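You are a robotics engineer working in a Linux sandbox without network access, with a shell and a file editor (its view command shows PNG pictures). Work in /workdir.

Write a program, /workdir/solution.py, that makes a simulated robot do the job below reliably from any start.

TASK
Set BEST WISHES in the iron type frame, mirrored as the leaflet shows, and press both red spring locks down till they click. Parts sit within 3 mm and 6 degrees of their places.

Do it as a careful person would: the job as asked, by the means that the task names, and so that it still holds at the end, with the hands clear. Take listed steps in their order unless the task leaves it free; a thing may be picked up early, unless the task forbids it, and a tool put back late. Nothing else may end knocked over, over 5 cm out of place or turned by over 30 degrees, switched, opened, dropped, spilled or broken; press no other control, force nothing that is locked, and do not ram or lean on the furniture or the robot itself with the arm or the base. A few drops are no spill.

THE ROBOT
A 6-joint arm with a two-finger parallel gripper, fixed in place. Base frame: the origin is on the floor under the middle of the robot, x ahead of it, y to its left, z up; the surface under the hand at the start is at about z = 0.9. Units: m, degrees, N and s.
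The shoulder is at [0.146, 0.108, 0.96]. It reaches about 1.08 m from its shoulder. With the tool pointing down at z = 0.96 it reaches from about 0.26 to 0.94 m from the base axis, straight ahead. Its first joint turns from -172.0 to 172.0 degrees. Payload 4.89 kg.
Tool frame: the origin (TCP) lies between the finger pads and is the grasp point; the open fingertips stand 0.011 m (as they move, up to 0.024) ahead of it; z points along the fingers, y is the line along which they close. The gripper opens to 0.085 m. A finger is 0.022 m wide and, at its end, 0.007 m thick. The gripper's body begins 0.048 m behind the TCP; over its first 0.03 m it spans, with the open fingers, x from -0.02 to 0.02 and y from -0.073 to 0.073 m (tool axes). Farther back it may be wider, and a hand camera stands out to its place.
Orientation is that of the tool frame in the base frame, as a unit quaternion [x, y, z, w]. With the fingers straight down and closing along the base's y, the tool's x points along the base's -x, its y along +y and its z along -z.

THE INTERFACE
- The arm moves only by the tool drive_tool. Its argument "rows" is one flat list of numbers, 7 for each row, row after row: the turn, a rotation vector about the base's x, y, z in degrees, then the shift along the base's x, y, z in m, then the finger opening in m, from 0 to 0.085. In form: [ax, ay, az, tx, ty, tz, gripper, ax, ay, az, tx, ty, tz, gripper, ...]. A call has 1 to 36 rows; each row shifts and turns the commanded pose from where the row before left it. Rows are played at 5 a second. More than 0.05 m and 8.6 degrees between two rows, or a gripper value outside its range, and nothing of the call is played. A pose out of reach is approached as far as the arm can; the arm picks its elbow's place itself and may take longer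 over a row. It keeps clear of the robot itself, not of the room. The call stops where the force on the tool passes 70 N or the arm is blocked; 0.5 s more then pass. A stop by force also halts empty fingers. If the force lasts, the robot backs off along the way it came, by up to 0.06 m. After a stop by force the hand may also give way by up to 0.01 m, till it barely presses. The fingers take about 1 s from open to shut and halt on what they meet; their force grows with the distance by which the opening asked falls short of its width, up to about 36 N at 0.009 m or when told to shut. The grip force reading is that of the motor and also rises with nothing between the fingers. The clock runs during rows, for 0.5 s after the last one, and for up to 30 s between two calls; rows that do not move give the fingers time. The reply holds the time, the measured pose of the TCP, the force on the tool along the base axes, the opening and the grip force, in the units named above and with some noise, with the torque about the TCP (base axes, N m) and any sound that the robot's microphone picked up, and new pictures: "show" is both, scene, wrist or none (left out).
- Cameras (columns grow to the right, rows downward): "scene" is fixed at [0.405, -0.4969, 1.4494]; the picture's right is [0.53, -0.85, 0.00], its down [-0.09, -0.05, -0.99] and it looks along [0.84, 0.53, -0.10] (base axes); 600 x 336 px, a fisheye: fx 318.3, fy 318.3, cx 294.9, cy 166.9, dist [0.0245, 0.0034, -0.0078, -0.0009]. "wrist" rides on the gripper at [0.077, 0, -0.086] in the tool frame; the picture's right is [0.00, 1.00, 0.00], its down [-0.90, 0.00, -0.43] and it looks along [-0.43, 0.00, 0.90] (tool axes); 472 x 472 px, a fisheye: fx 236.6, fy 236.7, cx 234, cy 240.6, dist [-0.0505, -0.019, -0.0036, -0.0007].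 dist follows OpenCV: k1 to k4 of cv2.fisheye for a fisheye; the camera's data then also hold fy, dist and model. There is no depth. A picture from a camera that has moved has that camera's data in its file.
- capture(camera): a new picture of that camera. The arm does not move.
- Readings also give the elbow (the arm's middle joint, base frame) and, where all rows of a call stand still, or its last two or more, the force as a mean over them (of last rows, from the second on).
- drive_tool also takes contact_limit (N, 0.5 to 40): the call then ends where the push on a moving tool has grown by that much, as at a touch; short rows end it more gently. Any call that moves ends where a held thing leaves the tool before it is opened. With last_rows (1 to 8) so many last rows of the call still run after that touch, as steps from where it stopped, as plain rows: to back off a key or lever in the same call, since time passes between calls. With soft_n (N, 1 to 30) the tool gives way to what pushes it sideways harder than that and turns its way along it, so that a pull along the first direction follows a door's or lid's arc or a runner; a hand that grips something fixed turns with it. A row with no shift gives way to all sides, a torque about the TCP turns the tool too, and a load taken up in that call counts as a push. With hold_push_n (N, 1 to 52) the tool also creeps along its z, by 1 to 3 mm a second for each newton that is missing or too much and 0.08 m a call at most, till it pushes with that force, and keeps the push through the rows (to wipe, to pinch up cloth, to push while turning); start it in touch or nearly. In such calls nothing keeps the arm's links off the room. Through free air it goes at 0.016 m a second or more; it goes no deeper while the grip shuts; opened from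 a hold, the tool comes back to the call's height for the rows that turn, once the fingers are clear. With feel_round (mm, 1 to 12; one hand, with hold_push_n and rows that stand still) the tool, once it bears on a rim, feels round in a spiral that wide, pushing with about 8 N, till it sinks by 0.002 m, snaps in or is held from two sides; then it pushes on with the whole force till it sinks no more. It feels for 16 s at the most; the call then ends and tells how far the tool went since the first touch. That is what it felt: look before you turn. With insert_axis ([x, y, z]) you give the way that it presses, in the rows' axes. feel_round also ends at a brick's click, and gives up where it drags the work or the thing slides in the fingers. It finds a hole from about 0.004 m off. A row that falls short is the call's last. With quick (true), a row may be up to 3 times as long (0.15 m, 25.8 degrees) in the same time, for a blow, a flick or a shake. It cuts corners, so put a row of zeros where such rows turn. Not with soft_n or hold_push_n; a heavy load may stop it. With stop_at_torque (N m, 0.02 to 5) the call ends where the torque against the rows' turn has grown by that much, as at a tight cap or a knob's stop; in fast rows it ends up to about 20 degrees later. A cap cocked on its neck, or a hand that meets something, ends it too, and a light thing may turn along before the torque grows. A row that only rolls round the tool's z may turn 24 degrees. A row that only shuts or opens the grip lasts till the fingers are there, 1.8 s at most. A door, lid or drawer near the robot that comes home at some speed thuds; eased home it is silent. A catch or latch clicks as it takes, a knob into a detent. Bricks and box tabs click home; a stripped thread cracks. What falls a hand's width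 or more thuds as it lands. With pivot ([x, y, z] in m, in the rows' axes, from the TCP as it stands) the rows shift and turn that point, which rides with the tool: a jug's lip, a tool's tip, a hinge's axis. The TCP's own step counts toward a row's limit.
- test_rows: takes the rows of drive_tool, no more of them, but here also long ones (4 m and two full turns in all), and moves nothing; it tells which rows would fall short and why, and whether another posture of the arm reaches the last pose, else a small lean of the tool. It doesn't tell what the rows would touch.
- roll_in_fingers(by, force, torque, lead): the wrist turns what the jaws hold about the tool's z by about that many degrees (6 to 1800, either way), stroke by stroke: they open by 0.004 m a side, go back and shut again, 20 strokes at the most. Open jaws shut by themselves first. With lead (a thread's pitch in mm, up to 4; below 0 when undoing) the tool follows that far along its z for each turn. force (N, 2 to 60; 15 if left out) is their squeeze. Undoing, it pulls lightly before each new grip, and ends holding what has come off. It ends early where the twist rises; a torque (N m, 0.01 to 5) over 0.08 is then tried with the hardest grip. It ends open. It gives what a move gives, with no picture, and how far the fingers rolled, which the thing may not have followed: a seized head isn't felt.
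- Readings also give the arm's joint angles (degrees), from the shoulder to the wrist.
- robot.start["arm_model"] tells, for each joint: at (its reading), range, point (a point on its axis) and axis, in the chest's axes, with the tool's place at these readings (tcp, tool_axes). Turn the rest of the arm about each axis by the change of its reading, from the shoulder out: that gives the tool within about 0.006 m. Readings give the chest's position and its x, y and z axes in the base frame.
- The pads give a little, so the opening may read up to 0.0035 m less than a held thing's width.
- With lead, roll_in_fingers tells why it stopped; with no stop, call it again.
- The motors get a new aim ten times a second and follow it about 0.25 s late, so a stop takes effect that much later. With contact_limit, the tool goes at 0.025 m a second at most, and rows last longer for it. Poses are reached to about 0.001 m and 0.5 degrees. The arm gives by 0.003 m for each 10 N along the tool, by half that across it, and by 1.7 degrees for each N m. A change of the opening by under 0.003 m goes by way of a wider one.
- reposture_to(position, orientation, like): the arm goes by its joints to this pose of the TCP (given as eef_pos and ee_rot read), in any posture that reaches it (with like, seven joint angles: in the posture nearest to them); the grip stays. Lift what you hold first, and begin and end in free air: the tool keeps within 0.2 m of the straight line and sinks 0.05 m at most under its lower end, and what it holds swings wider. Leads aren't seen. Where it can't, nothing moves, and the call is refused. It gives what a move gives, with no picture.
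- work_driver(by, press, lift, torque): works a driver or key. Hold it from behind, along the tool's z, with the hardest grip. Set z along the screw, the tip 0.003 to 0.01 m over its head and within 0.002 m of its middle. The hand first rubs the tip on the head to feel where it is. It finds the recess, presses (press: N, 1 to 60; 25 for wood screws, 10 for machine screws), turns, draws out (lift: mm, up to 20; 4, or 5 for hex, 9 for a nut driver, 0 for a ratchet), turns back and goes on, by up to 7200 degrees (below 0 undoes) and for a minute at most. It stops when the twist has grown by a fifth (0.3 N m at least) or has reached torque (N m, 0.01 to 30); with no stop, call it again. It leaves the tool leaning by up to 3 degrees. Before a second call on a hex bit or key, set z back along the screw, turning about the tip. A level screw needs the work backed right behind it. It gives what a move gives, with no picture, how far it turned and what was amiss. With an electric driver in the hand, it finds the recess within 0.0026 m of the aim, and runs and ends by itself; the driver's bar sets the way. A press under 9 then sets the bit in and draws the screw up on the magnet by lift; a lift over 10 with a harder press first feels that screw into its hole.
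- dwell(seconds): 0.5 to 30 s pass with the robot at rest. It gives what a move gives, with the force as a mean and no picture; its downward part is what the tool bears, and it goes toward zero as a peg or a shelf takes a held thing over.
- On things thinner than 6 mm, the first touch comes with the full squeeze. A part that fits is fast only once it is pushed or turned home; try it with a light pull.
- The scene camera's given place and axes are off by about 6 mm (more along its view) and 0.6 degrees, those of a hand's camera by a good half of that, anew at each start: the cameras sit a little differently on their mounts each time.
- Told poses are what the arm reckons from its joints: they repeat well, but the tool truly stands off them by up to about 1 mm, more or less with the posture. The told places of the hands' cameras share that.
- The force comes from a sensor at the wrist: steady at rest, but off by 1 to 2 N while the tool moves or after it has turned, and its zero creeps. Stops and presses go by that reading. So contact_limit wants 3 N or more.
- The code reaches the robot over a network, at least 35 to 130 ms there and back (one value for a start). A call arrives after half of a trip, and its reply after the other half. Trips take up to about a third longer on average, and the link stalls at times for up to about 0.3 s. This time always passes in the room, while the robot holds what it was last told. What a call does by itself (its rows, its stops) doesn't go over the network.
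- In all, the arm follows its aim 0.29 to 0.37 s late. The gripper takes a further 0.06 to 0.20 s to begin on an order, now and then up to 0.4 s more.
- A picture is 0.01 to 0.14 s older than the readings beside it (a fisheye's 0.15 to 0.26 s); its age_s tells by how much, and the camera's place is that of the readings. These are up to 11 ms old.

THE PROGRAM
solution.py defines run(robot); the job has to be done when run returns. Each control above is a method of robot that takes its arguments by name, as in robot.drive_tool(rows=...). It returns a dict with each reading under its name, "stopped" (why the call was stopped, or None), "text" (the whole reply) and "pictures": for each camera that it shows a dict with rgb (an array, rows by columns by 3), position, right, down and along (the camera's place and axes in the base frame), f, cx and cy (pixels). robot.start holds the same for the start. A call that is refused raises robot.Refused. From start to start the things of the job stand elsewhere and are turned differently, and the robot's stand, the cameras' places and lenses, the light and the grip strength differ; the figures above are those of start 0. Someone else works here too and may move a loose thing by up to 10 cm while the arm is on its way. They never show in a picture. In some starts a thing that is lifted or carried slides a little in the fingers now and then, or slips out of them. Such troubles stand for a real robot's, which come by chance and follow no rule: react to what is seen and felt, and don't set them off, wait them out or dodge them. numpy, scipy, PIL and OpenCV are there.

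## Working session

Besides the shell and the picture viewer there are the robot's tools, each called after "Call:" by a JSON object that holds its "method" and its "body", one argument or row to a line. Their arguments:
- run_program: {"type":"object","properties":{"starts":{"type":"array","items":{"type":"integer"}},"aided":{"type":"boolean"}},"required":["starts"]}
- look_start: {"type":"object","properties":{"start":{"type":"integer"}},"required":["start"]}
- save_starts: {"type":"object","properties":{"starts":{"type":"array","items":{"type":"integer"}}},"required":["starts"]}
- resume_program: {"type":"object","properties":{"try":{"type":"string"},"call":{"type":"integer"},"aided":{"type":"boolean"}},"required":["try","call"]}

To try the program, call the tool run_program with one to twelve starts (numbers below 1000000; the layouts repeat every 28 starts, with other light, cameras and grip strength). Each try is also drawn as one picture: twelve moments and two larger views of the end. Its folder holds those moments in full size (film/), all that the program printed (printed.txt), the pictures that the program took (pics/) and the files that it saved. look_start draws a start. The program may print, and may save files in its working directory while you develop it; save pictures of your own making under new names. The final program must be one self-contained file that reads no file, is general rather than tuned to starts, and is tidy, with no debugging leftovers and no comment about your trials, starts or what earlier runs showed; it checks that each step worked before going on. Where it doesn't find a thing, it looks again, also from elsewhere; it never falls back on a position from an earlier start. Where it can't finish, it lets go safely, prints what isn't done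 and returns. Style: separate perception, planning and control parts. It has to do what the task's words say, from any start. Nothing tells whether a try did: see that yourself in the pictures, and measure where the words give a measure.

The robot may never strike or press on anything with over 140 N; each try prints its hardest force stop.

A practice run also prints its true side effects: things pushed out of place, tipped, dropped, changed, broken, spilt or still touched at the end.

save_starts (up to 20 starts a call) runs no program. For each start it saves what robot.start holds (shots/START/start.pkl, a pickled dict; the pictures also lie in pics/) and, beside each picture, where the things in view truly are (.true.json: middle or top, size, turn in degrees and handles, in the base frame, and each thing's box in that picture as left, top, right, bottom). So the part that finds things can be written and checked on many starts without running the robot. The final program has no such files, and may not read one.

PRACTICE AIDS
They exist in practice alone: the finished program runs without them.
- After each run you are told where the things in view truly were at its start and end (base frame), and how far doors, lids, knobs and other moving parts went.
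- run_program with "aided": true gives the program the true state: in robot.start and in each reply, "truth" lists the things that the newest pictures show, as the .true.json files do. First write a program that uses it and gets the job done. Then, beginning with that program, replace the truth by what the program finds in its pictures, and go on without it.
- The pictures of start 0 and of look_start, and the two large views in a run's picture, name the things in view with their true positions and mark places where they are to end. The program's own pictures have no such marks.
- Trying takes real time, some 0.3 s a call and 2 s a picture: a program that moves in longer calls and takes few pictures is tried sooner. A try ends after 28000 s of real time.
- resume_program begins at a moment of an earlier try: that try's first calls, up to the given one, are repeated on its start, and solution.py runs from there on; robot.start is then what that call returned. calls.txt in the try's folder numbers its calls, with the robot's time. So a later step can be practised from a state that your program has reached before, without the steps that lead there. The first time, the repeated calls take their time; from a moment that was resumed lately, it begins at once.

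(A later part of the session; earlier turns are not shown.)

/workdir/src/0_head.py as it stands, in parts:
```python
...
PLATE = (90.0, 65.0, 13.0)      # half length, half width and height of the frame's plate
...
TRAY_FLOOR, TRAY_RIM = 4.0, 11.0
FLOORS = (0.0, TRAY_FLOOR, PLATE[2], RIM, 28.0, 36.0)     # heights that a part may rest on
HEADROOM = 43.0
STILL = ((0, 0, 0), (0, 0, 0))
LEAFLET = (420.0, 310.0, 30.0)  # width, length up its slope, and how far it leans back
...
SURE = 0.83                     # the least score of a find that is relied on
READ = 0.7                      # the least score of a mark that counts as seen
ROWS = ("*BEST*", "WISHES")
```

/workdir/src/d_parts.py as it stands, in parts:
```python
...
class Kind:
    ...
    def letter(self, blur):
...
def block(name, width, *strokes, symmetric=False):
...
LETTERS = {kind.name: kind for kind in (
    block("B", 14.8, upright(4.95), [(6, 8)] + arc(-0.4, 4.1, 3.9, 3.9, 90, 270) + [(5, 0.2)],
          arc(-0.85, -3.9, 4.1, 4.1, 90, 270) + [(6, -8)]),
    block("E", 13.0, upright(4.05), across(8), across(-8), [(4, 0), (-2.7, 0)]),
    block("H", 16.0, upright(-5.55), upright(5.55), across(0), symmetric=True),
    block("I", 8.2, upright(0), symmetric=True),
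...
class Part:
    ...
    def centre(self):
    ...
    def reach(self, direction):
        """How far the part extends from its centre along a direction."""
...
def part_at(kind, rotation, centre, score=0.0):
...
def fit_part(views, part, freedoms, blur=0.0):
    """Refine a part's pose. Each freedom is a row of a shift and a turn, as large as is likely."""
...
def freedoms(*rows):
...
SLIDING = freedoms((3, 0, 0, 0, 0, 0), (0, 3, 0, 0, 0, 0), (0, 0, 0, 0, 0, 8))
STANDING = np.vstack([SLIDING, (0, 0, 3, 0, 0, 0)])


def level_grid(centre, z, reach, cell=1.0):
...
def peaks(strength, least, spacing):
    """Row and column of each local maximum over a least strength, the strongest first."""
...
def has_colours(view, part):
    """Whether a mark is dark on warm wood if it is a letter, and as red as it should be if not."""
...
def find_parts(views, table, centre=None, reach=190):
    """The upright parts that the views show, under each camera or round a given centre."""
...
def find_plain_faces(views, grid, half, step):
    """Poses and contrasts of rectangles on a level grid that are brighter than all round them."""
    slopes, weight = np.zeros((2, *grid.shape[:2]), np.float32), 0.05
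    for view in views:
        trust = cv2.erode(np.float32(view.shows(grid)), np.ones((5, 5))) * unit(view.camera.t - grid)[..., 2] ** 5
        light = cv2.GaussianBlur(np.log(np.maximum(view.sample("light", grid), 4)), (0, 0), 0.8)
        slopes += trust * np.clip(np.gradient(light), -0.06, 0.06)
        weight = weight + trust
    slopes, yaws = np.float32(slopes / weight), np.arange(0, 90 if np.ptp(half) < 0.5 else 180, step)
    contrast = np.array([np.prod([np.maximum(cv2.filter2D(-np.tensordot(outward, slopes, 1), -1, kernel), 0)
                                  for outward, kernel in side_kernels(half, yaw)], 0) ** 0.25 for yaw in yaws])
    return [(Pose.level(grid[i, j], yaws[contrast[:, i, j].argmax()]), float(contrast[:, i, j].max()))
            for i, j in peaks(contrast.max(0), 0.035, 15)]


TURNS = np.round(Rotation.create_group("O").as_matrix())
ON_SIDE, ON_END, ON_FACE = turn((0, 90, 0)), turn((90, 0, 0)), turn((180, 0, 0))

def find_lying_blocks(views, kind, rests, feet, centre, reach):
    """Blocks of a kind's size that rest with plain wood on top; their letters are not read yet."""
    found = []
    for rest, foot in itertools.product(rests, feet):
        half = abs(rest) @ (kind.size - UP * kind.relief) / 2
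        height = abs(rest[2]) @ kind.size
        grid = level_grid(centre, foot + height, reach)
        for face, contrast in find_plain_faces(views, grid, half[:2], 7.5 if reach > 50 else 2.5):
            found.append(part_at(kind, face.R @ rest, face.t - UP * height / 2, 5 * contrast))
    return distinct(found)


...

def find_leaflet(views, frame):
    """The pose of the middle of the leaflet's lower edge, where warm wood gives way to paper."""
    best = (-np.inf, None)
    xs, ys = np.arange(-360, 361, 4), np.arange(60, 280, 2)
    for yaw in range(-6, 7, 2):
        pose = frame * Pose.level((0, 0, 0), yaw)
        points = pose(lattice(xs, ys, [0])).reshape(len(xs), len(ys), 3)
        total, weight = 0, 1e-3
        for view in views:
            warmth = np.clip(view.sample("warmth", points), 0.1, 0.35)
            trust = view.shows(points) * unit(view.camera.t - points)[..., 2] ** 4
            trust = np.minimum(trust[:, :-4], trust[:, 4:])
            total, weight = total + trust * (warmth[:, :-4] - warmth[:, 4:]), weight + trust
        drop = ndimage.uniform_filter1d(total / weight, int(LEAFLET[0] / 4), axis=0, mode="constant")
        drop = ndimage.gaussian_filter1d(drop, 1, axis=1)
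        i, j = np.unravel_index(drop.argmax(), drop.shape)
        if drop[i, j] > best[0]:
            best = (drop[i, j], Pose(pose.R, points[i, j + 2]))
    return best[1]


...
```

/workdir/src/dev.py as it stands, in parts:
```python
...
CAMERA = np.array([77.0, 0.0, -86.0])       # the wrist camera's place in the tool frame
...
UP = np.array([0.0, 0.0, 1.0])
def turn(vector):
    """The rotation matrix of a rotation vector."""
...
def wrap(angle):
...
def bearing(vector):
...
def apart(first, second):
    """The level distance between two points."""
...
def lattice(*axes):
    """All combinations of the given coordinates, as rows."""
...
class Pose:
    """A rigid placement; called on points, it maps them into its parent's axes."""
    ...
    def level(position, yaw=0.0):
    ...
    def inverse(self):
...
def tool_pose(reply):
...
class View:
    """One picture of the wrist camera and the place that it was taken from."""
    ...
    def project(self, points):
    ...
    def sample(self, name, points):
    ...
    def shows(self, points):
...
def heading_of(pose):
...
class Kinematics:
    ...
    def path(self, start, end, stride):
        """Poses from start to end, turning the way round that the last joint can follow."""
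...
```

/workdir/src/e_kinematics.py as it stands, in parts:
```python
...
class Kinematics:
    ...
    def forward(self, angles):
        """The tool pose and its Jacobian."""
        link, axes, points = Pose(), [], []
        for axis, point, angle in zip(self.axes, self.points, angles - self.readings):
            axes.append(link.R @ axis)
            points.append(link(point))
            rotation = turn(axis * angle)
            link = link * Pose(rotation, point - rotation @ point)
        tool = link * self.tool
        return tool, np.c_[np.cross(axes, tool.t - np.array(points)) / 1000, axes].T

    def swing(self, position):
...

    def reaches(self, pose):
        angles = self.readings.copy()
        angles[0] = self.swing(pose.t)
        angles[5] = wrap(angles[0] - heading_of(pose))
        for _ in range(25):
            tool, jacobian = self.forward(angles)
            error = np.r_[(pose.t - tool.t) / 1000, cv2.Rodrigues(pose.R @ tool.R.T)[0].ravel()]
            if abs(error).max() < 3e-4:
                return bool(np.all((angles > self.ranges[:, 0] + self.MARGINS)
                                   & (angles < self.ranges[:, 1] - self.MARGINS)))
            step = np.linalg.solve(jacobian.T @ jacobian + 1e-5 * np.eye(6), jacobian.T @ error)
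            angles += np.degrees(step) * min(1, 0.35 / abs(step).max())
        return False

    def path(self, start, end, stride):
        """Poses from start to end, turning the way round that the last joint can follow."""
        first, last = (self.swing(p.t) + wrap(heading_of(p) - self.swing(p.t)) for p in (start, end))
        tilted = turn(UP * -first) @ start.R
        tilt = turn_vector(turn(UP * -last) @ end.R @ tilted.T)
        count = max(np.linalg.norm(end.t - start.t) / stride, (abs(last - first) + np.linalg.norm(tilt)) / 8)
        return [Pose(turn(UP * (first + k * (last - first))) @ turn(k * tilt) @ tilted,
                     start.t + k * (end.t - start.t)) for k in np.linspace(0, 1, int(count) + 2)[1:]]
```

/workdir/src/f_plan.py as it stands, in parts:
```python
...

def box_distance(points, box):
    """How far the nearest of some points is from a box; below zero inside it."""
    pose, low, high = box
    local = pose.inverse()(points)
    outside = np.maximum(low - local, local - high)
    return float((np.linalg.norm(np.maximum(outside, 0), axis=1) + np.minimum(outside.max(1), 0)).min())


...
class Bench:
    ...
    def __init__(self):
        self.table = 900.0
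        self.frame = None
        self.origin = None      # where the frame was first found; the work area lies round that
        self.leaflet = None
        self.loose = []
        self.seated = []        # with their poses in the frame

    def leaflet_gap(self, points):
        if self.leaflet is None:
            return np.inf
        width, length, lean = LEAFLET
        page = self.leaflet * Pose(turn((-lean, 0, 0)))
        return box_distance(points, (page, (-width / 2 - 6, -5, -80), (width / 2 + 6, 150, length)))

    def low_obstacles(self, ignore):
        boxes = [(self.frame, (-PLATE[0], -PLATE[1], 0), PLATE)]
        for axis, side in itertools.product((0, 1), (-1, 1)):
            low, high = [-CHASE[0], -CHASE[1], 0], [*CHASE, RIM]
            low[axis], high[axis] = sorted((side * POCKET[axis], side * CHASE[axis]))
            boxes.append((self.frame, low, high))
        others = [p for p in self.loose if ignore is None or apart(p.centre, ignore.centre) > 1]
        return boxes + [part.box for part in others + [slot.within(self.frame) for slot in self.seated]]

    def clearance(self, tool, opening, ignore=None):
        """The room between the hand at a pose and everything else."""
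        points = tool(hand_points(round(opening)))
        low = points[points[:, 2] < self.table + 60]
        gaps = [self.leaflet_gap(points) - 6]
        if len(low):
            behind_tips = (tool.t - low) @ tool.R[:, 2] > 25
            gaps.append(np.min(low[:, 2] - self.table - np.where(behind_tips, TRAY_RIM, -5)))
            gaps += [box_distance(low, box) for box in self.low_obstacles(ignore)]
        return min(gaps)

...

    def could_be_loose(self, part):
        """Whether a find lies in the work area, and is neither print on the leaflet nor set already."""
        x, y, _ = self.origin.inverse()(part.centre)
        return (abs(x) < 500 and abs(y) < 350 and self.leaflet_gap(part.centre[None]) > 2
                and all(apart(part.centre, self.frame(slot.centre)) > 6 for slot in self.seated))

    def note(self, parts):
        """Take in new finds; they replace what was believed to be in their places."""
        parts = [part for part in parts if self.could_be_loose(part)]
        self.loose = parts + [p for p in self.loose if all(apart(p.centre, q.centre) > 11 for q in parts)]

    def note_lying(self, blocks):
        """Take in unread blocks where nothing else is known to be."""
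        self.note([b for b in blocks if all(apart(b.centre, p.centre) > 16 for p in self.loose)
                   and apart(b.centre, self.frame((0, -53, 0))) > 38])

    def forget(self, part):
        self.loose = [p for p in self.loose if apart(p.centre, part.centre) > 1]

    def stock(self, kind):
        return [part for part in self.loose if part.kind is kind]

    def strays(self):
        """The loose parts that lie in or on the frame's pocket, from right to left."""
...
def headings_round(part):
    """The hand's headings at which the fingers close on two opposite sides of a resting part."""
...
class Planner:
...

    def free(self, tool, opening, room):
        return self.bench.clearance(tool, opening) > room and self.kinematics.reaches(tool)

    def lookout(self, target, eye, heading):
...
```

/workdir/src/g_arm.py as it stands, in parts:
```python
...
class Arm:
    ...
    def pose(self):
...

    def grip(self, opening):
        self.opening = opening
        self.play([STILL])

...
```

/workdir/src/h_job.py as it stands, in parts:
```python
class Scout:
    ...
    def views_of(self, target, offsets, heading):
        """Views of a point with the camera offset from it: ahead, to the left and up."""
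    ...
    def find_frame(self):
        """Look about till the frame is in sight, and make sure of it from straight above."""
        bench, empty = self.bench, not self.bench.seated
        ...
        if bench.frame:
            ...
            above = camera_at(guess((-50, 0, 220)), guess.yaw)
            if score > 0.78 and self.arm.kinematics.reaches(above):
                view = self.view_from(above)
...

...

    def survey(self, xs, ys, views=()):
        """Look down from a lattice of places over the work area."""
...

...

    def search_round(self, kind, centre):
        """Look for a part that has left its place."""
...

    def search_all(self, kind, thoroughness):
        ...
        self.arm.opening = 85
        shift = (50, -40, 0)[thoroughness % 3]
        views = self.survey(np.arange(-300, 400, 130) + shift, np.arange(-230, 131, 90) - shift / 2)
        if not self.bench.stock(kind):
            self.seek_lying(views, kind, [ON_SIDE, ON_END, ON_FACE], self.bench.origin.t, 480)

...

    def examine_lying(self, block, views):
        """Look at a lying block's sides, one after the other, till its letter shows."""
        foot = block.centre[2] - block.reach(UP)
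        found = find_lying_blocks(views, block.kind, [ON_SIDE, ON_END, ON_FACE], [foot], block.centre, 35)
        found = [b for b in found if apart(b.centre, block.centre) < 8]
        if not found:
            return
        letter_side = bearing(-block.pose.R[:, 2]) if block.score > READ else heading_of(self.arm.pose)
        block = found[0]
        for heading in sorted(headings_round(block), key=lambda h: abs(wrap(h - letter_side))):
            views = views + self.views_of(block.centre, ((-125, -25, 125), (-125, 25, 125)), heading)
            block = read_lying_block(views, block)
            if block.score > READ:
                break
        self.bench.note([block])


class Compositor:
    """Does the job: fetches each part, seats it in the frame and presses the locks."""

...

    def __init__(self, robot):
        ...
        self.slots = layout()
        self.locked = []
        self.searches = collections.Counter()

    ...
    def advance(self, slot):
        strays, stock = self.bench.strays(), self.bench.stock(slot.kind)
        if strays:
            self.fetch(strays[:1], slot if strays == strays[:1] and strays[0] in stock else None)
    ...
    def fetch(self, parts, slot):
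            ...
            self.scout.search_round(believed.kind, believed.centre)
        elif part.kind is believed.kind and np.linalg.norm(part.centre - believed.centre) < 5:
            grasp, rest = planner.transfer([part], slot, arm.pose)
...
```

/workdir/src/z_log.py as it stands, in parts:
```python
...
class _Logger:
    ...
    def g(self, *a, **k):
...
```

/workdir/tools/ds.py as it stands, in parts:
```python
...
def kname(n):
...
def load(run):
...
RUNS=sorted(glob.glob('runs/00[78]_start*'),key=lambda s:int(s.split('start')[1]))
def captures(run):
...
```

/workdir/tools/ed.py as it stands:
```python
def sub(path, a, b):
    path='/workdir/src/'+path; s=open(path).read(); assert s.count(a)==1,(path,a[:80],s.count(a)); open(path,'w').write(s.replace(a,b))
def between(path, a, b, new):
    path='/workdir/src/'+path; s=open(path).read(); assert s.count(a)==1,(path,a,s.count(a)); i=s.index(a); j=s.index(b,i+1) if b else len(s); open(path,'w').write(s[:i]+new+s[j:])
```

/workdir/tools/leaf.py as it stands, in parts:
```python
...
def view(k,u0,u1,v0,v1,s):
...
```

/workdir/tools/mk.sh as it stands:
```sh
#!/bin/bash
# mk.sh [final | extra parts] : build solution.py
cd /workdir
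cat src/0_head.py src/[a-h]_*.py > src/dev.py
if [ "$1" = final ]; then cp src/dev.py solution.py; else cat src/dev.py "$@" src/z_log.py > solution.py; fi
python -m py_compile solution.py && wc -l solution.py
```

```bash
cd /workdir && for s in 0 1 5; do echo == $s; grep -v "sits.*True\|^c[0-9]* t[0-9]* pick.*l0 w.* True\|lower_into.*True" runs/014_start$s/trace.txt | cut -c1-200 | uniq | awk 'NR<=36'; done
```

```text
== 0
c3 t5 find_frame -> None  
c20 t37 calibrate -> . [   4.8  -36.  -106.5   -0.2    0.3    0.1] table 899.8 
c52 t74 take_stock . . -> None E~[286.4  11.6   6.5] 0.33 | **BEEHILOSSSTWbll cpu49
c56 t109 examine bar[  40.9 -124.9    7.5] 0.88 -144.1 -> bar[  40.7 -125.2    7.5] 0.92  
c73 t131 examine *[345.  -39.   11.5] 0.92 -119.2 -> *[345.  -39.6  11.5] 0.93  
c83 t149 pack *[-43.5  16.9  24.5] 0.00 -> None [-0.1  0.4  2.4] 
c91 t158 examine T[ -5.5 102.4  11.5] 0.90 101.4 -> T[ -5.9 101.8  11.5] 0.94  
c101 t179 pack T[-28.7  16.9  24.5] 0.00 -> None [-0.2  0.4  2.1] 
c109 t189 examine S[ 238.1 -203.7   11.5] 0.92 -169.7 -> S[ 237.8 -204.2   11.5] 0.91  
c119 t208 pack S[-14.6  16.9  24.5] 0.00 -> None [-1.   0.1  3. ] 
c127 t218 examine E[317.4  10.5  11.5] 0.94 -39.7 -> E[317.4  10.7  11.5] 0.95  
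c137 t234 pack E[-1.1 16.9 24.5] 0.00 -> None [-0.9  0.   2.7] 
c145 t243 examine B[ -83.4 -118.2   11.5] 0.94 77.4 -> B[ -83.7 -118.1   11.5] 0.90  
c155 t262 pack B[12.8 16.9 24.5] 0.00 -> None [-0.8 -0.4  2.9] 
c163 t273 examine *[-241.1   56.3   15.5] 0.87 -142.2 -> *[-240.7   56.1   15.5] 0.92  
c167 t280 pick G(*[-240.7   56.1   15.5] 0.92 h-7 l-15 w15) -> True w15.1 
c172 t288 put_down [   4.7 -120.    35.7] -> None  
c176 t294 examine *[   0.7 -120.    11.7] 0.92 -44.9 -> *[   0.1 -119.7   11.5] 0.86  
c186 t311 pack *[27.8 16.9 24.5] 0.00 -> None [-1.1  0.2  3. ] 
c194 t320 examine S[-299.9  -90.7   11.5] 0.91 87.8 -> S[-299.9  -90.7   11.5] 0.92  
c204 t340 pack S[-44.  -16.9  24.5] 0.00 -> None [-0.1  0.4  3.2] 
c212 t350 examine E~[286.4  11.6   6.5] 0.33 -142.5 -> None  
c220 t359 search_round E . -> None E~[285.7  12.3   6.5] 0.33 E~[473.8  39.   10.5] 0.18 | EEHILOSWll cpu7
c224 t369 examine E~[285.7  12.3   6.5] 0.33 -142.5 -> None  
c232 t378 search_round E . -> None E~[285.7  12.3   6.5] 0.34 E~[473.8  39.   10.5] 0.18 | EEHILOSWll cpu7
c236 t388 examine E~[285.7  12.3   6.5] 0.34 -142.5 -> None  
c244 t397 search_round E . -> None E~[286.4  11.6   6.5] 0.34 E~[473.8  39.   10.5] 0.18 | EEHILOSWll cpu7
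c248 t408 examine E~[286.4  11.6   6.5] 0.34 -142.5 -> None  
c256 t417 search_round E . -> None E~[286.4  11.6   6.5] 0.32 E~[473.8  39.   10.5] 0.18 | EEHILOSWll cpu7
c260 t427 examine E~[286.4  11.6   6.5] 0.32 -142.5 -> None  
c268 t436 search_round E . -> None E~[286.4  11.6   6.5] 0.33 E~[473.8  39.   10.5] 0.18 | EEHILOSWll cpu7
c272 t446 examine E~[286.4  11.6   6.5] 0.33 -142.5 -> None  
c280 t455 search_round E . -> None E~[285.7  12.3   6.5] 0.34 E~[473.8  39.   10.5] 0.18 | EEHILOSWll cpu6
c284 t465 examine E~[285.7  12.3   6.5] 0.34 -142.5 -> None  
c292 t473 search_round E . -> None E~[285.7  12.3   6.5] 0.31 E~[473.8  39.   10.5] 0.18 | EEHILOSWll cpu7
c296 t484 examine E~[285.7  12.3   6.5] 0.31 -142.5 -> None  
== 1
c3 t5 find_frame -> None  
c20 t37 calibrate -> . [   0.3  -34.5 -114.7   -0.1    0.1   -0. ] table 900.9 
c52 t74 take_stock . . -> None T~[ 269.8 -167.4    7.2] 0.30 T~[484.6  98.8  11.2] 0.20 | **BEEHILOSSSTTWbll cpu50
c56 t108 examine bar[-280.2  112.2    7.5] 0.96 -49.2 -> bar[-279.7  112.3    7.5] 0.96  
c73 t131 examine *[   0.2 -187.5   11.5] 0.94 102.6 -> *[  -0.4 -187.8   11.5] 0.93  
c88 t159 pack *[-43.5  16.9  24.5] 0.00 -> None [-0.2  0.3  2.7] 
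c100 t177 examine T~[ 269.8 -167.4    7.2] 0.30 -105.0 -> H~[ 271.3 -166.     5. ] 0.73  
c121 t239 examine T~[484.6  98.8  11.2] 0.20 -30.0 -> T~[488.8  95.9  14.5] 0.22  cpu9
c125 t246 examine T~[488.8  95.9  14.5] 0.22 -112.5 -> None  
c133 t255 search_round T . -> None H~[ 271.3 -166.     5. ] 0.73 | *BEEHHILOSSSWll cpu7
c193 t328 search_all T . -> None T~~[45.3 -0.1 15.5] 0.18 H~[ 271.3 -166.     5. ] 0.73 | *BEEHHILOSSSTWll cpu113
c197 t363 examine T~~[45.3 -0.1 15.5] 0.18 -45.0 -> None  
c205 t373 search_round T . -> None T~~[ 30.7 147.7  15.5] 0.20 T~~[108.5 164.5  34.5] 0.20 T~~[ -5.3 165.5  24.5] 0.20 T~[48.1 23.9 33.5] 0.18 H~[ 271.3 -166.     5. ] 0.73 | *BEEHHILOSSSTTTTWll cpu14
c209 t390 examine T~[48.1 23.9 33.5] 0.18 -45.0 -> None  
c217 t399 search_round T . -> None T~~[-11.7 139.3  34.5] 0.25 T~[137.5 151.1  33.5] 0.20 lock[  69.3 -196.9   12.5] 0.80 T~~[ 30.7 147.7  15.5] 0.20 T~~[108.5 164.5  34.5] 0.20 T~~[ -5.3 165.5  24.5]
c221 t418 examine T~~[-11.7 139.3  34.5] 0.25 -52.5 -> None  
c229 t434 search_round T . -> None T~~[ 48.4 165.4  34.5] 0.23 T~~[ 66.8 165.3  24.5] 0.20 T~[-68.3 172.   33.5] 0.19 T~~[46.7 -0.1 15.5] 0.19 T~[-45.2   2.9  23.5] 0.18 T~[137.5 151.1  33.5] 0.20 loc
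c233 t454 examine T~~[46.7 -0.1 15.5] 0.19 -142.6 -> None  
c241 t465 search_round T . -> None T~[-124.4    8.7   30.2] 0.19 T~[-135.    25.    11.2] 0.18 T~~[ 48.4 165.4  34.5] 0.23 T~~[ 66.8 165.3  24.5] 0.20 T~[-68.3 172.   33.5] 0.19 T~[-45.2   2.9  23.5] 
c245 t484 examine T~[-45.2   2.9  23.5] 0.18 -142.6 -> None  
c253 t494 search_round T . -> None T~~[-45.3   0.1  15.5] 0.18 T~~[-47.8 150.   34.5] 0.18 T~[-124.4    8.7   30.2] 0.19 T~[-135.    25.    11.2] 0.18 T~~[ 48.4 165.4  34.5] 0.23 T~~[ 66.8 165.3  24.5
c257 t514 examine T~~[-45.3   0.1  15.5] 0.18 -142.6 -> None  
c265 t523 search_round T . -> None T~~[-142.8   41.3   34.5] 0.19 T~~[46.7 -0.1 15.5] 0.18 T~~[-47.8 150.   34.5] 0.18 T~[-124.4    8.7   30.2] 0.19 T~[-135.    25.    11.2] 0.18 T~~[ 48.4 165.4  34.5
c269 t542 examine T~~[46.7 -0.1 15.5] 0.18 -142.6 -> None  
c277 t552 search_round T . -> None T~~[-142.8   41.3   34.5] 0.19 T~~[-47.8 150.   34.5] 0.18 T~[-124.4    8.7   30.2] 0.19 T~[-135.    25.    11.2] 0.18 T~~[ 48.4 165.4  34.5] 0.23 T~~[ 66.8 165.3  2
c282 t580 examine T~[-124.4    8.7   30.2] 0.19 135.0 -> None  
c290 t589 search_round T . -> None T~~[ 19.8 -17.   15.5] 0.19 T~~[46.7 -0.1 15.5] 0.19 T~~[-142.8   41.3   34.5] 0.19 T~~[-47.8 150.   34.5] 0.18 T~[-135.    25.    11.2] 0.18 T~~[ 48.4 165.4  34.5] 
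== 5
c5 t9 find_frame -> None  
c22 t41 calibrate -> . [   0.2  -28.7 -114.3    0.     0.     0.2] table 900.2 cpu3
c54 t78 take_stock . . -> None *~[481.6  96.8  11.6] 0.20 | **BEEHILOSSSTWbll cpu52
c58 t113 examine bar[  -8.1 -116.2    7.5] 0.89 -131.4 -> bar[  -8.1 -116.7    7.5] 0.95  
c75 t140 examine *[283.3 -81.9  11.5] 0.90 60.9 -> *[282.9 -81.8  11.5] 0.87  
c85 t160 pack *[-43.5  16.9  24.5] 0.00 -> None [-0.8  0.1  3. ] 
c93 t170 examine T[  80.9 -188.6   11.5] 0.90 -40.0 -> T[  81.4 -188.5   11.5] 0.96  
c105 t189 pack T[-28.7  16.9  24.5] 0.00 -> None [-0.7 -0.3  1.8] 
c113 t198 examine S[207.   53.3  15.5] 0.89 -21.3 -> S[206.9  53.5  15.5] 0.96  
c123 t214 pack S[-14.6  16.9  24.5] 0.00 -> None [-0.2 -0.3  2.9] 
c131 t222 examine E[ -55.1 -179.1   11.5] 0.93 85.9 -> E[ -55.4 -179.2   11.5] 0.95  
c141 t243 pack E[-1.1 16.9 24.5] 0.00 -> None [-1.4  0.2  2.6] 
c149 t252 examine B[-108.2 -176.3   11.5] 0.84 -72.1 -> B[-107.8 -176.1   11.5] 0.97  
c159 t270 pack B[12.8 16.9 24.5] 0.00 -> None [-1.  -0.4  2.7] 
c167 t280 examine *~[481.6  96.8  11.6] 0.20 67.5 -> None  
c175 t290 search_round * . -> None *~[488.6  99.6  10.5] 0.21 lock[  29.  -170.1   12.5] 0.82 | *EHILOSSWll cpu8
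c196 t356 examine *~[488.6  99.6  10.5] 0.21 60.0 -> *~[489.3 100.4  10.5] 0.26  cpu8
c199 t364 pick G(*~[489.3 100.4  10.5] 0.26 h102 l0 w15) -> False w26.0 
c219 t415 examine *~[489.3 100.4  10.5] 0.26 -32.5 -> *~[488.6  99.6  10.5] 0.25  cpu9
c222 t423 pick G(*~[488.6  99.6  10.5] 0.25 h10 l0 w23) -> False w34.0 
c242 t473 examine *~[488.6  99.6  10.5] 0.25 -125.0 -> *~[487.2  99.6  10.5] 0.24  cpu10
c245 t481 pick G(*~[487.2  99.6  10.5] 0.24 h-73 l0 w15) -> False w26.0 
c266 t537 examine *~[487.2  99.6  10.5] 0.24 152.5 -> *~[488.6 101.1  10.5] 0.27  cpu8
c269 t545 pick G(*~[488.6 101.1  10.5] 0.27 h-168 l0 w23) -> False w34.0 
c290 t604 examine *~[488.6 101.1  10.5] 0.27 57.5 -> *~[489.3 100.4  10.5] 0.26  cpu8
c293 t612 pick G(*~[489.3 100.4  10.5] 0.26 h102 l0 w15) -> False w26.0 
c314 t670 examine *~[489.3 100.4  10.5] 0.26 -32.5 -> *~[488.6  98.2  10.5] 0.24  cpu9
c317 t679 pick G(*~[488.6  98.2  10.5] 0.24 h17 l0 w23) -> False w34.0 
c337 t728 examine *~[488.6  98.2  10.5] 0.24 -117.5 -> *~[487.2 101.1  10.5] 0.25  cpu8
c340 t736 pick G(*~[487.2 101.1  10.5] 0.25 h-88 l0 w15) -> False w26.5 
c361 t793 examine *~[487.2 101.1  10.5] 0.25 137.5 -> *~[486.5 101.8  10.5] 0.23  cpu9
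c364 t801 pick G(*~[486.5 101.8  10.5] 0.23 h-168 l0 w23) -> False w34.4 
c384 t850 examine *~[486.5 101.8  10.5] 0.23 57.5 -> *~[487.9 100.4  10.5] 0.26  cpu8
c387 t857 pick G(*~[487.9 100.4  10.5] 0.26 h102 l0 w15) -> False w26.5 
c408 t919 examine *~[487.9 100.4  10.5] 0.26 57.5 -> *~[487.9 100.4  10.5] 0.25  cpu9
c411 t927 pick G(*~[487.9 100.4  10.5] 0.25 h12 l0 w23) -> False w34.4 
```

```bash
cd /workdir && cat > tools/t12.py <<'E'
import sys; sys.path.insert(0,'tools')
from ds import *
np.set_printoptions(precision=0)
D,C=captures('runs/014_start1'); N=dict(D['notes']); O=Pose(*D['notes'][-1][1]['origin']).inverse(); last=None
print('leaflet est',(O*Pose(*D['notes'][-1][1]['leaflet'])).t)
for r in C:
    for t in r['truth']:
        if t['name'] in('book rest','sample book leaflet'):
            c=O(1000*np.array(t['centre']))
            if c[0]<300 and t['name']=='book rest' and (last is None or apart(c,last)>2): last=c; print(r['call'],t['name'],c,t['size'],t['yaw'],'tool',(O*tool_pose(r)).t,round(heading_of(O*tool_pose(r))))
D,C=captures('runs/014_start5'); O=Pose(*D['notes'][-1][1]['origin']).inverse(); S={}
for r in C[:27]:
    for t in r['truth']:
        if not kname(t['name']) or kname(t['name'])=='*': S[t['name'],tuple(t['centre'])]=t
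for t in S.values(): print(t['name'],O(1000*np.array(t['centre'])),t['size'],t['tilt'])
print([(O*tool_pose(r))(CAMERA).round().tolist() for r in C[10:27]][-4:])
E
python tools/t12.py
```

```text
leaflet est [-10. 162.   0.]
diamond block [283. -82.  12.] [0.015, 0.021, 0.023] 0
diamond block [-257.  226.   12.] [0.015, 0.021, 0.023] 0
iron type frame [ 0. -0. 11.] [0.18, 0.13, 0.023] 0
type tray [170.   6.   5.] [0.125, 0.25, 0.011] 0
type tray [-195.  -20.    5.] [0.125, 0.25, 0.011] 0
type setting leaflet [-10. 257. 133.] [0.42, 0.193, 0.265] 0
[[110.0, 80.0, 201.0], [-60.0, 80.0, 200.0], [-230.0, 81.0, 200.0], [-44.0, -88.0, 183.0]]
```

```bash
cd /workdir && cat > tools/t13.py <<'E'
import sys,json; sys.path.insert(0,'tools')
from ds import *
np.set_printoptions(precision=0)
R={}
for run in RUNS+sorted(glob.glob('runs/014*')):
    s=int(run.split('start')[1]); D,C=captures(run); T={}
    for c in ('wrist','scene'):
        for t in json.load(open(f'shots/{s}/pics/000_{c}.true.json'))['things']: T.setdefault(t['name'],t)
    for r in C:
        for t in r.get('truth',[]): T.setdefault(t['name'],t)
    f=T['iron type frame']; O=Pose.level(1000*np.array([*f['centre'][:2],0.9]),f['yaw']).inverse()
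    for n,t in T.items():
        if not kname(n) and n not in('iron type frame','type tray'): R.setdefault(n,{})[s]=(O(1000*np.array(t['centre'])).astype(int).tolist(),[int(1000*x) for x in t['size']],round(wrap(t['yaw']-f['yaw'])))
for n,d in R.items():
    P=np.array([v[0] for v in d.values()]); print(n,len(d),'min',P.min(0),'max',P.max(0),list(d.values())[0][1],sorted({v[2] for v in d.values()}))
D,C=captures('runs/014_start1'); O=Pose(*D['notes'][-1][1]['origin']).inverse()
print([(i+1,(O*tool_pose(r)).t.astype(int).tolist(),round(heading_of(O*tool_pose(r))),round(np.linalg.norm(r['contact_force']))) for i,(n,k,r) in enumerate(D['log']) if n!='capture' and (O*tool_pose(r)).t[0]>400][:24])
E
python tools/t13.py
```

```text
type setting leaflet 13 min [-62 253 133] max [ 41 265 133] [420, 193, 265] [-2, -1, 0, 1, 3]
purple swatch card 5 min [549 106  15] max [550 106  15] [150, 59, 3] [0]
orange swatch card 4 min [549  18  15] max [550  19  15] [150, 59, 3] [0]
green swatch card 3 min [ 549 -157   15] max [ 550 -156   15] [150, 59, 3] [0]
front cover 3 min [549 -66  16] max [550 -65  16] [150, 52, 4] [0]
card rest 3 min [549 -25   7] max [550 -24   7] [114, 330, 14] [0]
sample book leaflet 1 min [789 259 133] max [789 259 133] [420, 193, 265] [0]
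[(101, [445, 131, 99], 105, 5), (103, [484, 98, 70], 105, 5), (105, [606, 50, 54], 53, 2), (107, [437, -19, 53], 172, 9), (109, [443, -21, 53], -37, 1), (113, [533, 213, 53], 142, 8), (115, [602, 43, 53], -97, 2), (117, [410, 122, 61], 177, 10), (120, [541, 210, 53], -8, 1), (122, [515, 139, 103], 22, 1), (124, [488, 96, 73], 22, 0), (126, [484, 18, 103], 22, 1), (128, [431, 147, 103], 22, 1), (130, [543, 193, 104], 22, 1), (132, [595, 64, 103], 23, 1), (144, [400, -178, 114], 90, 3), (168, [400, 2, 113], 90, 4)]
```

View /workdir/runs/014_start1/film.png

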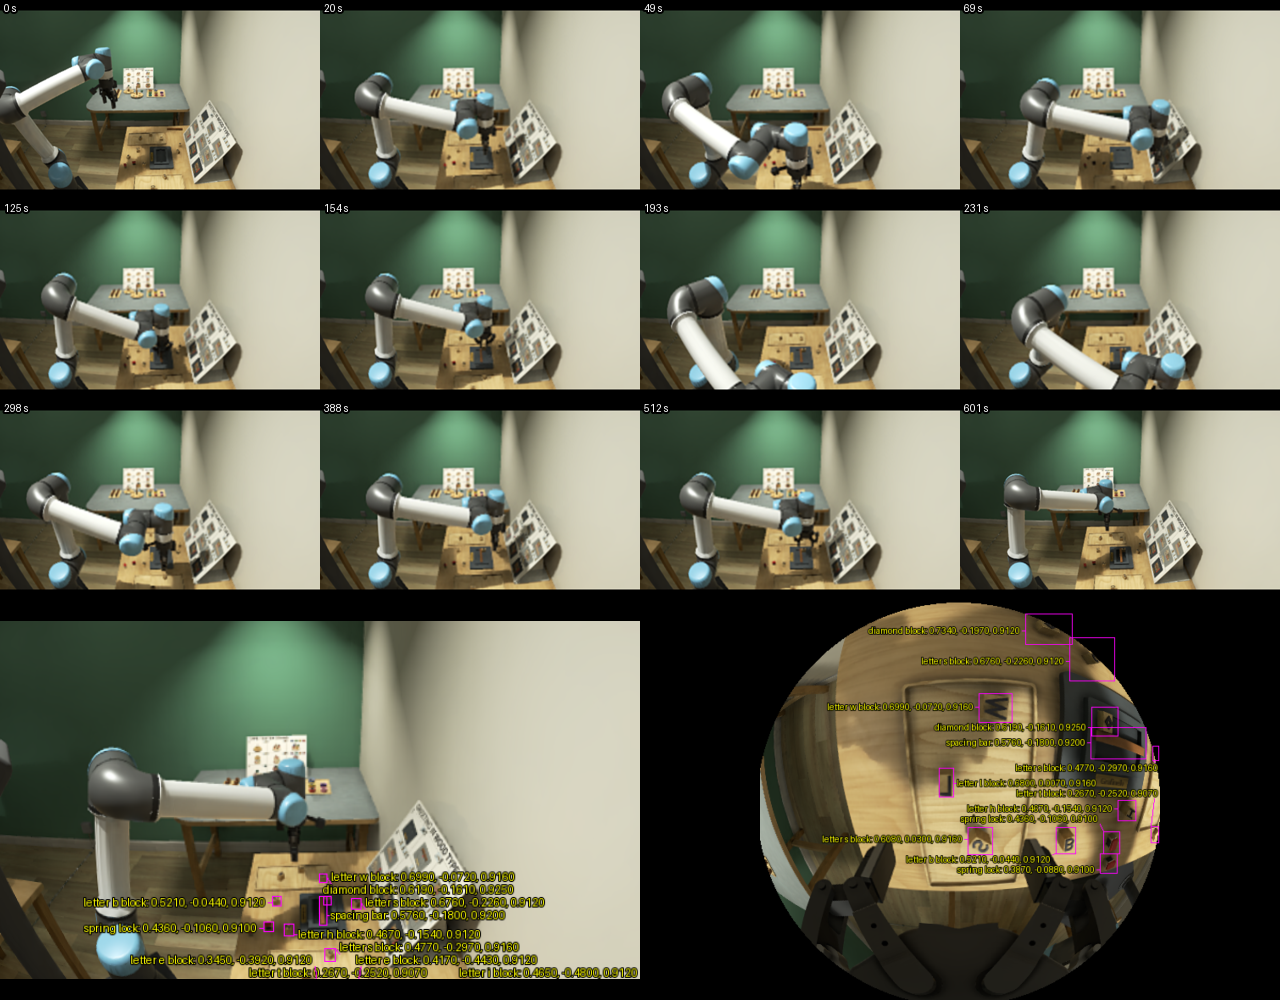

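```bash
cd /workdir && cat > tools/crops.py <<'E'
import sys; sys.path.insert(0,'tools')
from ds import *
# crops.py run:c1,c2..:x,y,z (origin frame) ... : one row per argument
rows=[]
for a in sys.argv[1:]:
    run,cs,p=a.split(':'); D,C=captures('runs/'+run); N=dict(D['notes']); C={r['call']:r for r in C}; ims=[]
    cs=[c for x in cs.split(',') for c in ([k for k in C if int(x.split('-')[0])<=k<=int(x.split('-')[-1])])]
    for c in cs:
        v=View(C[c],N[c]['mount']); P=Pose(*N[c]['origin'])(np.array(p.split(','),float)) if p!='tcp' else v.tool((0,0,20))
        u=v.project(P); im=cv2.resize(cv2.getRectSubPix(v.rgb,(90,90),tuple(map(float,u))),None,fx=2.2,fy=2.2,interpolation=cv2.INTER_CUBIC)
        im=np.ascontiguousarray(np.clip(im*200/np.percentile(im,97),0,255)[...,::-1].astype(np.uint8)); cv2.putText(im,'c%d'%c,(3,14),0,.5,(0,255,255),1); ims.append(im)
    rows.append(ims)
n=max(map(len,rows)); cv2.imwrite('v/a.png',np.vstack([np.hstack(r+[r[0]*0]*(n-len(r))) for r in rows]))
E
python tools/crops.py 014_start0:210-224:286.4,11.6,6.5 014_start1:90-100:269.8,-167.4,7; python - <<'E'
import pickle,numpy as np
D=pickle.load(open('/workdir/runs/014_start1/log.pkl','rb')); m=D['start']['arm_model']
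for k in ('at','point','axis','tcp'): print(k,np.round(m[k],3).tolist())
E
```

```text
at [-8.01, -15.33, 0.0, 93.07, 77.86, 90.0, -8.01]
point [[0.06, 0.0, 0.0], [0.079, 0.137, 0.0], [0.079, 0.137, 0.0], [-0.05, 0.023, 0.41], [0.329, -0.031, 0.493], [0.347, 0.095, 0.493], [0.446, 0.081, 0.393]]
axis [[0.0, 0.0, 1.0], [0.139, 0.99, 0.0], [0.0, 0.0, 0.0], [0.139, 0.99, 0.0], [-0.139, -0.99, 0.0], [-0.99, 0.139, -0.002], [0.002, -0.0, -1.0]]
tcp [0.446, 0.081, 0.251]
```

View /workdir/v/a.png

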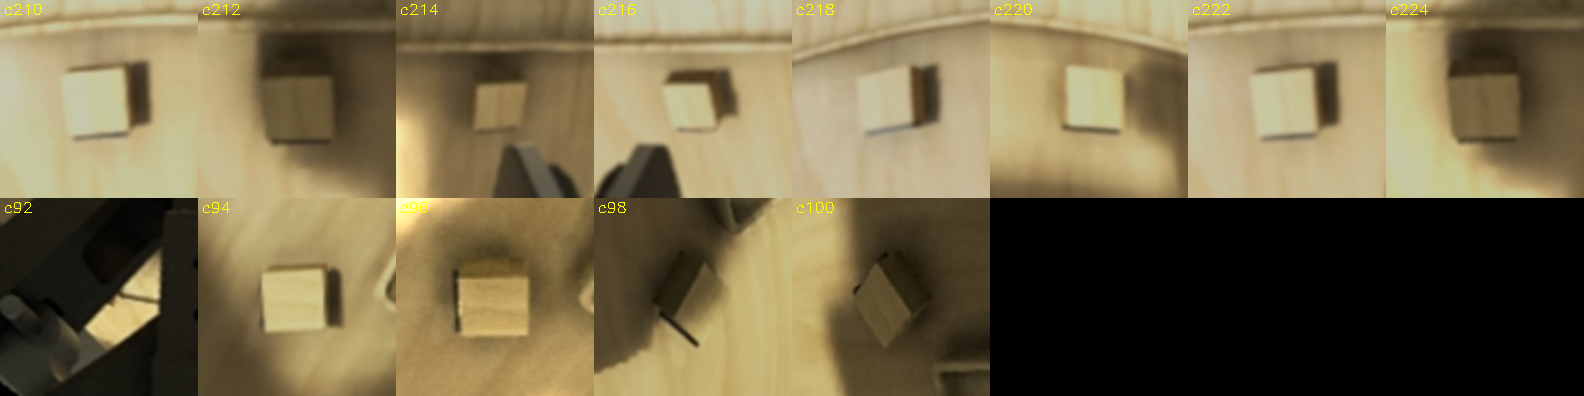

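```bash
cd /workdir && python - <<'E'
import sys; sys.path.insert(0,'tools')
from ed import *
sub('0_head.py','HEADROOM =','WORK_AREA = ((-360.0, -280.0), (462.0, 310.0))      # round the frame; other people\'s things lie beyond\nHEADROOM =')
between('d_parts.py','def find_lying_blocks(','def find_leaflet(','''def is_plain_wood(views, face):
    points = face(lattice((-3, 0, 3), (-6, 0, 6), [0]))
    seeing = [view for view in views if view.shows(points).all()]
    warmth = [view.sample("warmth", points).min() for view in seeing]
    redness = [view.sample("redness", points).mean() - view.wood_redness for view in seeing]
    return len(seeing) > 1 and np.median(warmth) > 0.25 and abs(np.median(redness)) < 0.1


def find_lying_blocks(views, kind, rests, feet, centre, reach):
    """Blocks of a kind's size that rest with plain wood on top; their letters are not read yet."""
    found = []
    for rest, foot in itertools.product(rests, feet):
        half = abs(rest) @ (kind.size - UP * kind.relief) / 2
        height = abs(rest[2]) @ kind.size
        grid = level_grid(centre, foot + height, reach)
        for face, contrast in find_plain_faces(views, grid, half[:2], 7.5 if reach > 50 else 2.5):
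            if is_plain_wood(views, face):
                found.append(part_at(kind, face.R @ rest, face.t - UP * height / 2, 5 * contrast))
    return sorted(found, key=lambda block: -block.score)


def read_lying_block(views, block):
    """The block as its letter shows it to lie; as it was if no view shows a letter."""
    guesses = [part_at(kind, block.pose.R @ rotation, block.centre)
               for kind in LETTERS.values() for rotation in TURNS]
    guesses = [g for g in guesses if g.tumbles == 1 and all(
        abs(g.reach(axis) - block.reach(axis)) < 1.6 for axis in block.pose.R.T)]
    fits = [fit_part(views, fit_part(views, guess, NUDGING, blur=1), NUDGING) for guess in guesses]
    fits = [f for f in fits if f.score > READ and np.linalg.norm(f.centre - block.centre) < 4
            and any(has_colours(view, f) for view in views)]
    best = max(fits, key=lambda f: f.evidence, default=block)
    shift = best.pose.R[:, 2] * best.kind.relief / 2 if fits else 0
    square = max((block.pose.R @ rotation for rotation in TURNS), key=lambda R: np.trace(R.T @ best.pose.R))
    return part_at(best.kind, square, block.centre + shift, best.score)


''')
sub('d_parts.py','STANDING = np.vstack([SLIDING, (0, 0, 3, 0, 0, 0)])','STANDING = np.vstack([SLIDING, (0, 0, 3, 0, 0, 0)])\nNUDGING = freedoms((0.7, 0, 0, 0, 0, 0), (0, 0.7, 0, 0, 0, 0), (0, 0, 0.7, 0, 0, 0))')
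sub('d_parts.py','peaks(contrast.max(0), 0.035, 15)','peaks(contrast.max(0), 0.04, 15)')
# kinematics
sub('e_kinematics.py','"""The tool pose and its Jacobian."""','"""The tool pose, its Jacobian and the places of the joints."""')
sub('e_kinematics.py','/ 1000, axes].T\n','/ 1000, axes].T, np.array(points)\n')
between('e_kinematics.py','    def reaches(','    def path(','''    def solve(self, pose):
        """The places of the joints with the tool at a pose; None if the arm cannot take it."""
        angles = self.readings.copy()
        angles[0] = self.swing(pose.t)
        angles[5] = wrap(angles[0] - heading_of(pose))
        for _ in range(25):
            tool, jacobian, joints = self.forward(angles)
            error = np.r_[(pose.t - tool.t) / 1000, cv2.Rodrigues(pose.R @ tool.R.T)[0].ravel()]
            if abs(error).max() < 3e-4:
                inside = (angles > self.ranges[:, 0] + self.MARGINS) & (angles < self.ranges[:, 1] - self.MARGINS)
                return joints if inside.all() else None
            step = np.linalg.solve(jacobian.T @ jacobian + 1e-5 * np.eye(6), jacobian.T @ error)
            angles += np.degrees(step) * min(1, 0.35 / abs(step).max())
        return None

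''')
between('f_plan.py','    def leaflet_gap(','    def low_obstacles','''    def tall_gap(self, points):
        """The room between some points and the leaflet, or what stands behind and beside it."""
        if self.leaflet is None:
            return np.inf
        (width, length, lean), (right, back) = LEAFLET, WORK_AREA[1]
        boxes = [(self.leaflet * Pose(turn((-lean, 0, 0))), (-width / 2 - 6, -5, -80), (width / 2 + 6, 150, length)),
                 (self.origin, (right + 90, 130, -100), (2000, 2000, 300)),
                 (self.origin, (-2000, back + 35, -100), (2000, 2000, 2000))]
        return min(box_distance(points, box) for box in boxes)

''')
sub('f_plan.py','boxes = [(self.frame, (-PLATE[0], -PLATE[1], 0), PLATE)]','''boxes = [(self.frame, (-PLATE[0], -PLATE[1], 0), PLATE),
                 (self.origin, (WORK_AREA[1][0] + 10, -2000, 0), (2000, 2000, 20))]''')
sub('f_plan.py','gaps = [self.leaflet_gap(points) - 6]','gaps = [self.tall_gap(points) - 6]')
between('f_plan.py','    def could_be_loose(','    def forget(','''    def could_be_loose(self, part):
        """Whether a find lies in the work area, and is neither print on the leaflet nor set already."""
        place = self.origin.inverse()(part.centre)[:2]
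        return (np.all((place > WORK_AREA[0]) & (place < WORK_AREA[1])) and self.tall_gap(part.centre[None]) > 2
                and all(apart(part.centre, self.frame(slot.centre)) > 6 for slot in self.seated))

    def is_borne(self, part):
        """Whether there is something for a find to rest on, at the height where it seems to be."""
        x, y, z = abs(self.frame.inverse()(part.centre))
        return (z - part.reach(UP) > TRAY_RIM) == (x < PLATE[0] and y < PLATE[1])

    def note(self, parts):
        """Take in new finds; they replace what was believed to be in their places."""
        parts = [part for part in parts if self.could_be_loose(part)]
        self.loose = parts + [p for p in self.loose if all(apart(p.centre, q.centre) > 11 for q in parts)]

    def note_lying(self, blocks):
        """Take in the best of some unread blocks, where nothing else is known to be."""
        taken = [p.centre for p in self.loose] + [self.frame(s.centre) for s in self.seated] + self.ruled_out
        self.note([b for b in blocks if self.could_be_loose(b) and self.is_borne(b)
                   and all(apart(b.centre, place) > 14 for place in taken)][:1])

''')
sub('f_plan.py','        self.seated = []        # with their poses in the frame\n','        self.seated = []        # with their poses in the frame\n        self.ruled_out = []     # places where a supposed block did not bear a closer look\n')
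sub('f_plan.py','''    def free(self, tool, opening, room):
        return self.bench.clearance(tool, opening) > room and self.kinematics.reaches(tool)
''','''    def reaches(self, tool):
        """Whether the arm can take a pose, with its forearm and wrist off all tall things."""
        joints = self.kinematics.solve(tool)
        if joints is None:
            return False
        elbow, *wrist = joints[2:5]
        return self.bench.tall_gap(np.r_[np.linspace(elbow, wrist[0], 8), np.linspace(*wrist, 3)]) > 65

    def free(self, tool, opening, room):
        return self.bench.clearance(tool, opening) > room and self.reaches(tool)
''')
s=open('src/f_plan.py').read().replace('self.kinematics.reaches(','self.reaches('); open('src/f_plan.py','w').write(s)
s=open('src/h_job.py').read().replace('self.arm.kinematics.reaches(','self.planner.reaches('); open('src/h_job.py','w').write(s)
between('h_job.py','    def survey(','    def search_round','''    def survey(self, spots):
        """Look down on spots of the work area."""
        origin = self.bench.origin
        return [view for x, y in spots for view in self.views_of(origin((x, y, 0)), [(-45, 0, 200)], origin.yaw + 90)]

    def seek_lying(self, views, kind, rests, centre, reach):
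        bench = self.bench
        floors = FLOORS if apart(centre, bench.frame.t) < 120 and reach < 200 else FLOORS[:2]
        if kind.lettered:
            bench.note_lying(find_lying_blocks(views, kind, rests, bench.table + np.array(floors), centre, reach))

    def take_stock(self, slots, views):
        """Survey the work area; where a kind is short of standing blocks, look for lying ones."""
        bench = self.bench
        views = views + self.survey(zigzag((-240, -70, 110, 290), (-165, -65, 35, 125)))
        bench.leaflet = find_leaflet(views, bench.origin)
        views += self.survey(((-310, 200), (-280, 240), (290, 240), (350, 200)))
        bench.note(find_parts(views, bench.table))
        for kind, needed in collections.Counter(slot.kind for slot in slots).items():
            for _ in range(needed - sum(part.score > SURE for part in bench.stock(kind))):
                self.seek_lying(views, kind, [ON_SIDE], bench.origin.t, 480)

''')
between('h_job.py','''        shift = (50, -40, 0)''','        if not self.bench.stock(kind)','''        shift = (0, 45, -35)[thoroughness % 3]
        views = self.survey(zigzag(np.arange(-300, 400, 135) + shift, np.arange(-190, 240, 105) + shift / 2))
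        self.bench.ruled_out.clear()
        self.bench.note(find_parts(views, self.bench.table))
''')
between('h_job.py','    def examine_lying(','class Compositor','''    def examine_lying(self, block, views):
        """Look at a lying block from all four sides, to make sure of it and to see its letter."""
        self.arm.opening = 85
        swing = self.arm.kinematics.swing(block.centre)
        for heading in sorted(headings_round(block), key=lambda h: wrap(h - swing)):
            views = views + self.views_of(block.centre, [(-125, 0, 130)], heading)
        foot = block.centre[2] - block.reach(UP)
        found = find_lying_blocks(views, block.kind, [ON_SIDE, ON_END, ON_FACE], [foot], block.centre, 40)
        if found and apart(found[0].centre, block.centre) < 12:
            self.bench.note([read_lying_block(views, found[0])])
        else:
            self.bench.ruled_out.append(block.centre)


''')
sub('h_job.py','elif part.kind is believed.kind and np','elif (part.kind is believed.kind or part.tumbles and part.kind in self.kinds) and np')
sub('h_job.py','        self.locked = []\n','        self.kinds = {slot.kind for slot in self.slots}\n        self.locked = []\n')
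sub('h_job.py','''        strays, stock = self.bench.strays(), self.bench.stock(slot.kind)
''','''        strays = self.bench.strays()
        stock = self.bench.stock(slot.kind) or [p for p in self.bench.loose if p.tumbles and p.kind in self.kinds]
''')
sub('g_arm.py','''    def grip(self, opening):
        self.opening = opening''','''    def grip(self, opening):
        self.opening = min(opening, 85.0)''')
sub('f_plan.py','def box_distance(','''def zigzag(xs, ys):
    return [(x, y) for row, y in enumerate(ys) for x in xs[::-1 if row % 2 else 1]]


def box_distance(''')
sub('0_head.py','READ = 0.7 ','READ = 0.72')
E
tools/mk.sh; cat > tools/t14.py <<'E'
import sys; sys.path.insert(0,'tools')
from ds import *
np.set_printoptions(precision=2)
for run,k,cs,p in (('014_start0','E',(210,212,214,216,218,220),(286.4,11.6,6.5)),('014_start1','T',(94,96,98,100),(269.8,-167.4,7))):
    D,C=captures('runs/'+run); N=dict(D['notes']); V=[View(r,N[r['call']]['mount']) for r in C if r['call'] in cs]; O=Pose(*N[cs[0]]['origin'])
    f=find_lying_blocks(V,LETTERS[k],[ON_SIDE,ON_END,ON_FACE],[O.t[2]],O(p),40); print([(O.inverse()(b.centre),round(b.score,2)) for b in f])
    t0=time.time(); b=read_lying_block(V,f[0]); print(b.kind.name,b.score,b.centre,bearing(b.pose.R[:,2]),time.time()-t0)
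E
OMP_NUM_THREADS=1 python tools/t14.py
```

```text
1650 solution.py
[]Traceback (most recent call last):
  File "/workdir/tools/t14.py", line 7, in <module>
    t0=time.time(); b=read_lying_block(V,f[0]); print(b.kind.name,b.score,b.centre,bearing(b.pose.R[:,2]),time.time()-t0)
                                         ~^^^
IndexError: list index out of range
```

```bash
cd /workdir && cat >> tools/t14.py <<'E'
E
OMP_NUM_THREADS=1 python - <<'E'
import sys; sys.path.insert(0,'tools')
from ds import *
for run,k,cs,p in (('014_start0','E',(210,212,214,216,218,220),(286.4,11.6,6.5)),('014_start1','T',(94,96,98,100),(269.8,-167.4,7))):
    D,C=captures('runs/'+run); N=dict(D['notes']); V=[View(r,N[r['call']]['mount']) for r in C if r['call'] in cs]; O=Pose(*N[cs[0]]['origin'])
    f=find_plain_faces(V,level_grid(O(p),900+LETTERS[k].size[0],40),np.array((10.75,10.5)),2.5); print([(O.inverse()(a.t),round(c,3)) for a,c in f])
    pts=O(p)+lattice((-3,0,3),(-6,0,6),[6.5])
    print(np.array([[v.sample('warmth',pts).min(),v.sample('warmth',pts).mean(),v.sample('redness',pts).mean(),v.wood_redness] for v in V]).T)
E
```

```text
[(array([285.69,  12.31,  13.20]), 0.056)]
[[0.16 0.59 0.59 0.24 0.21 0.22]
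 [0.21 0.62 0.62 0.29 0.24 0.28]
 [0.00 0.17 0.17 0.03 0.04 0.00]
 [0.12 0.12 0.13 0.13 0.11 0.11]]
[(array([ 269.80, -167.40,   13.50]), 0.062)]
[[0.37 0.63 0.62 0.65]
 [0.44 0.66 0.65 0.68]
 [0.07 0.17 0.16 0.17]
 [0.12 0.11 0.10 0.13]]
```

```bash
cd /workdir && python - <<'E'
import sys; sys.path.insert(0,'tools')
from ed import *
sub('d_parts.py','np.median(warmth) > 0.25 and abs(np.median(redness)) < 0.1','np.median(warmth) > 0.08 and np.median(redness) < 0.12')
E
tools/mk.sh; OMP_NUM_THREADS=1 python tools/t14.py
```

```text
1650 solution.py
[(array([285.69,  12.31,   6.50]), 0.28)]
E 0.2814034931361675 [ 560.15 -355.91  906.30] 40.0 0.3925819396972656
[(array([ 269.80, -167.40,    7.20]), 0.31)]
T 0.30743153765797615 [ 267.91 -253.56  908.10] 72.5 0.8857936859130859
```

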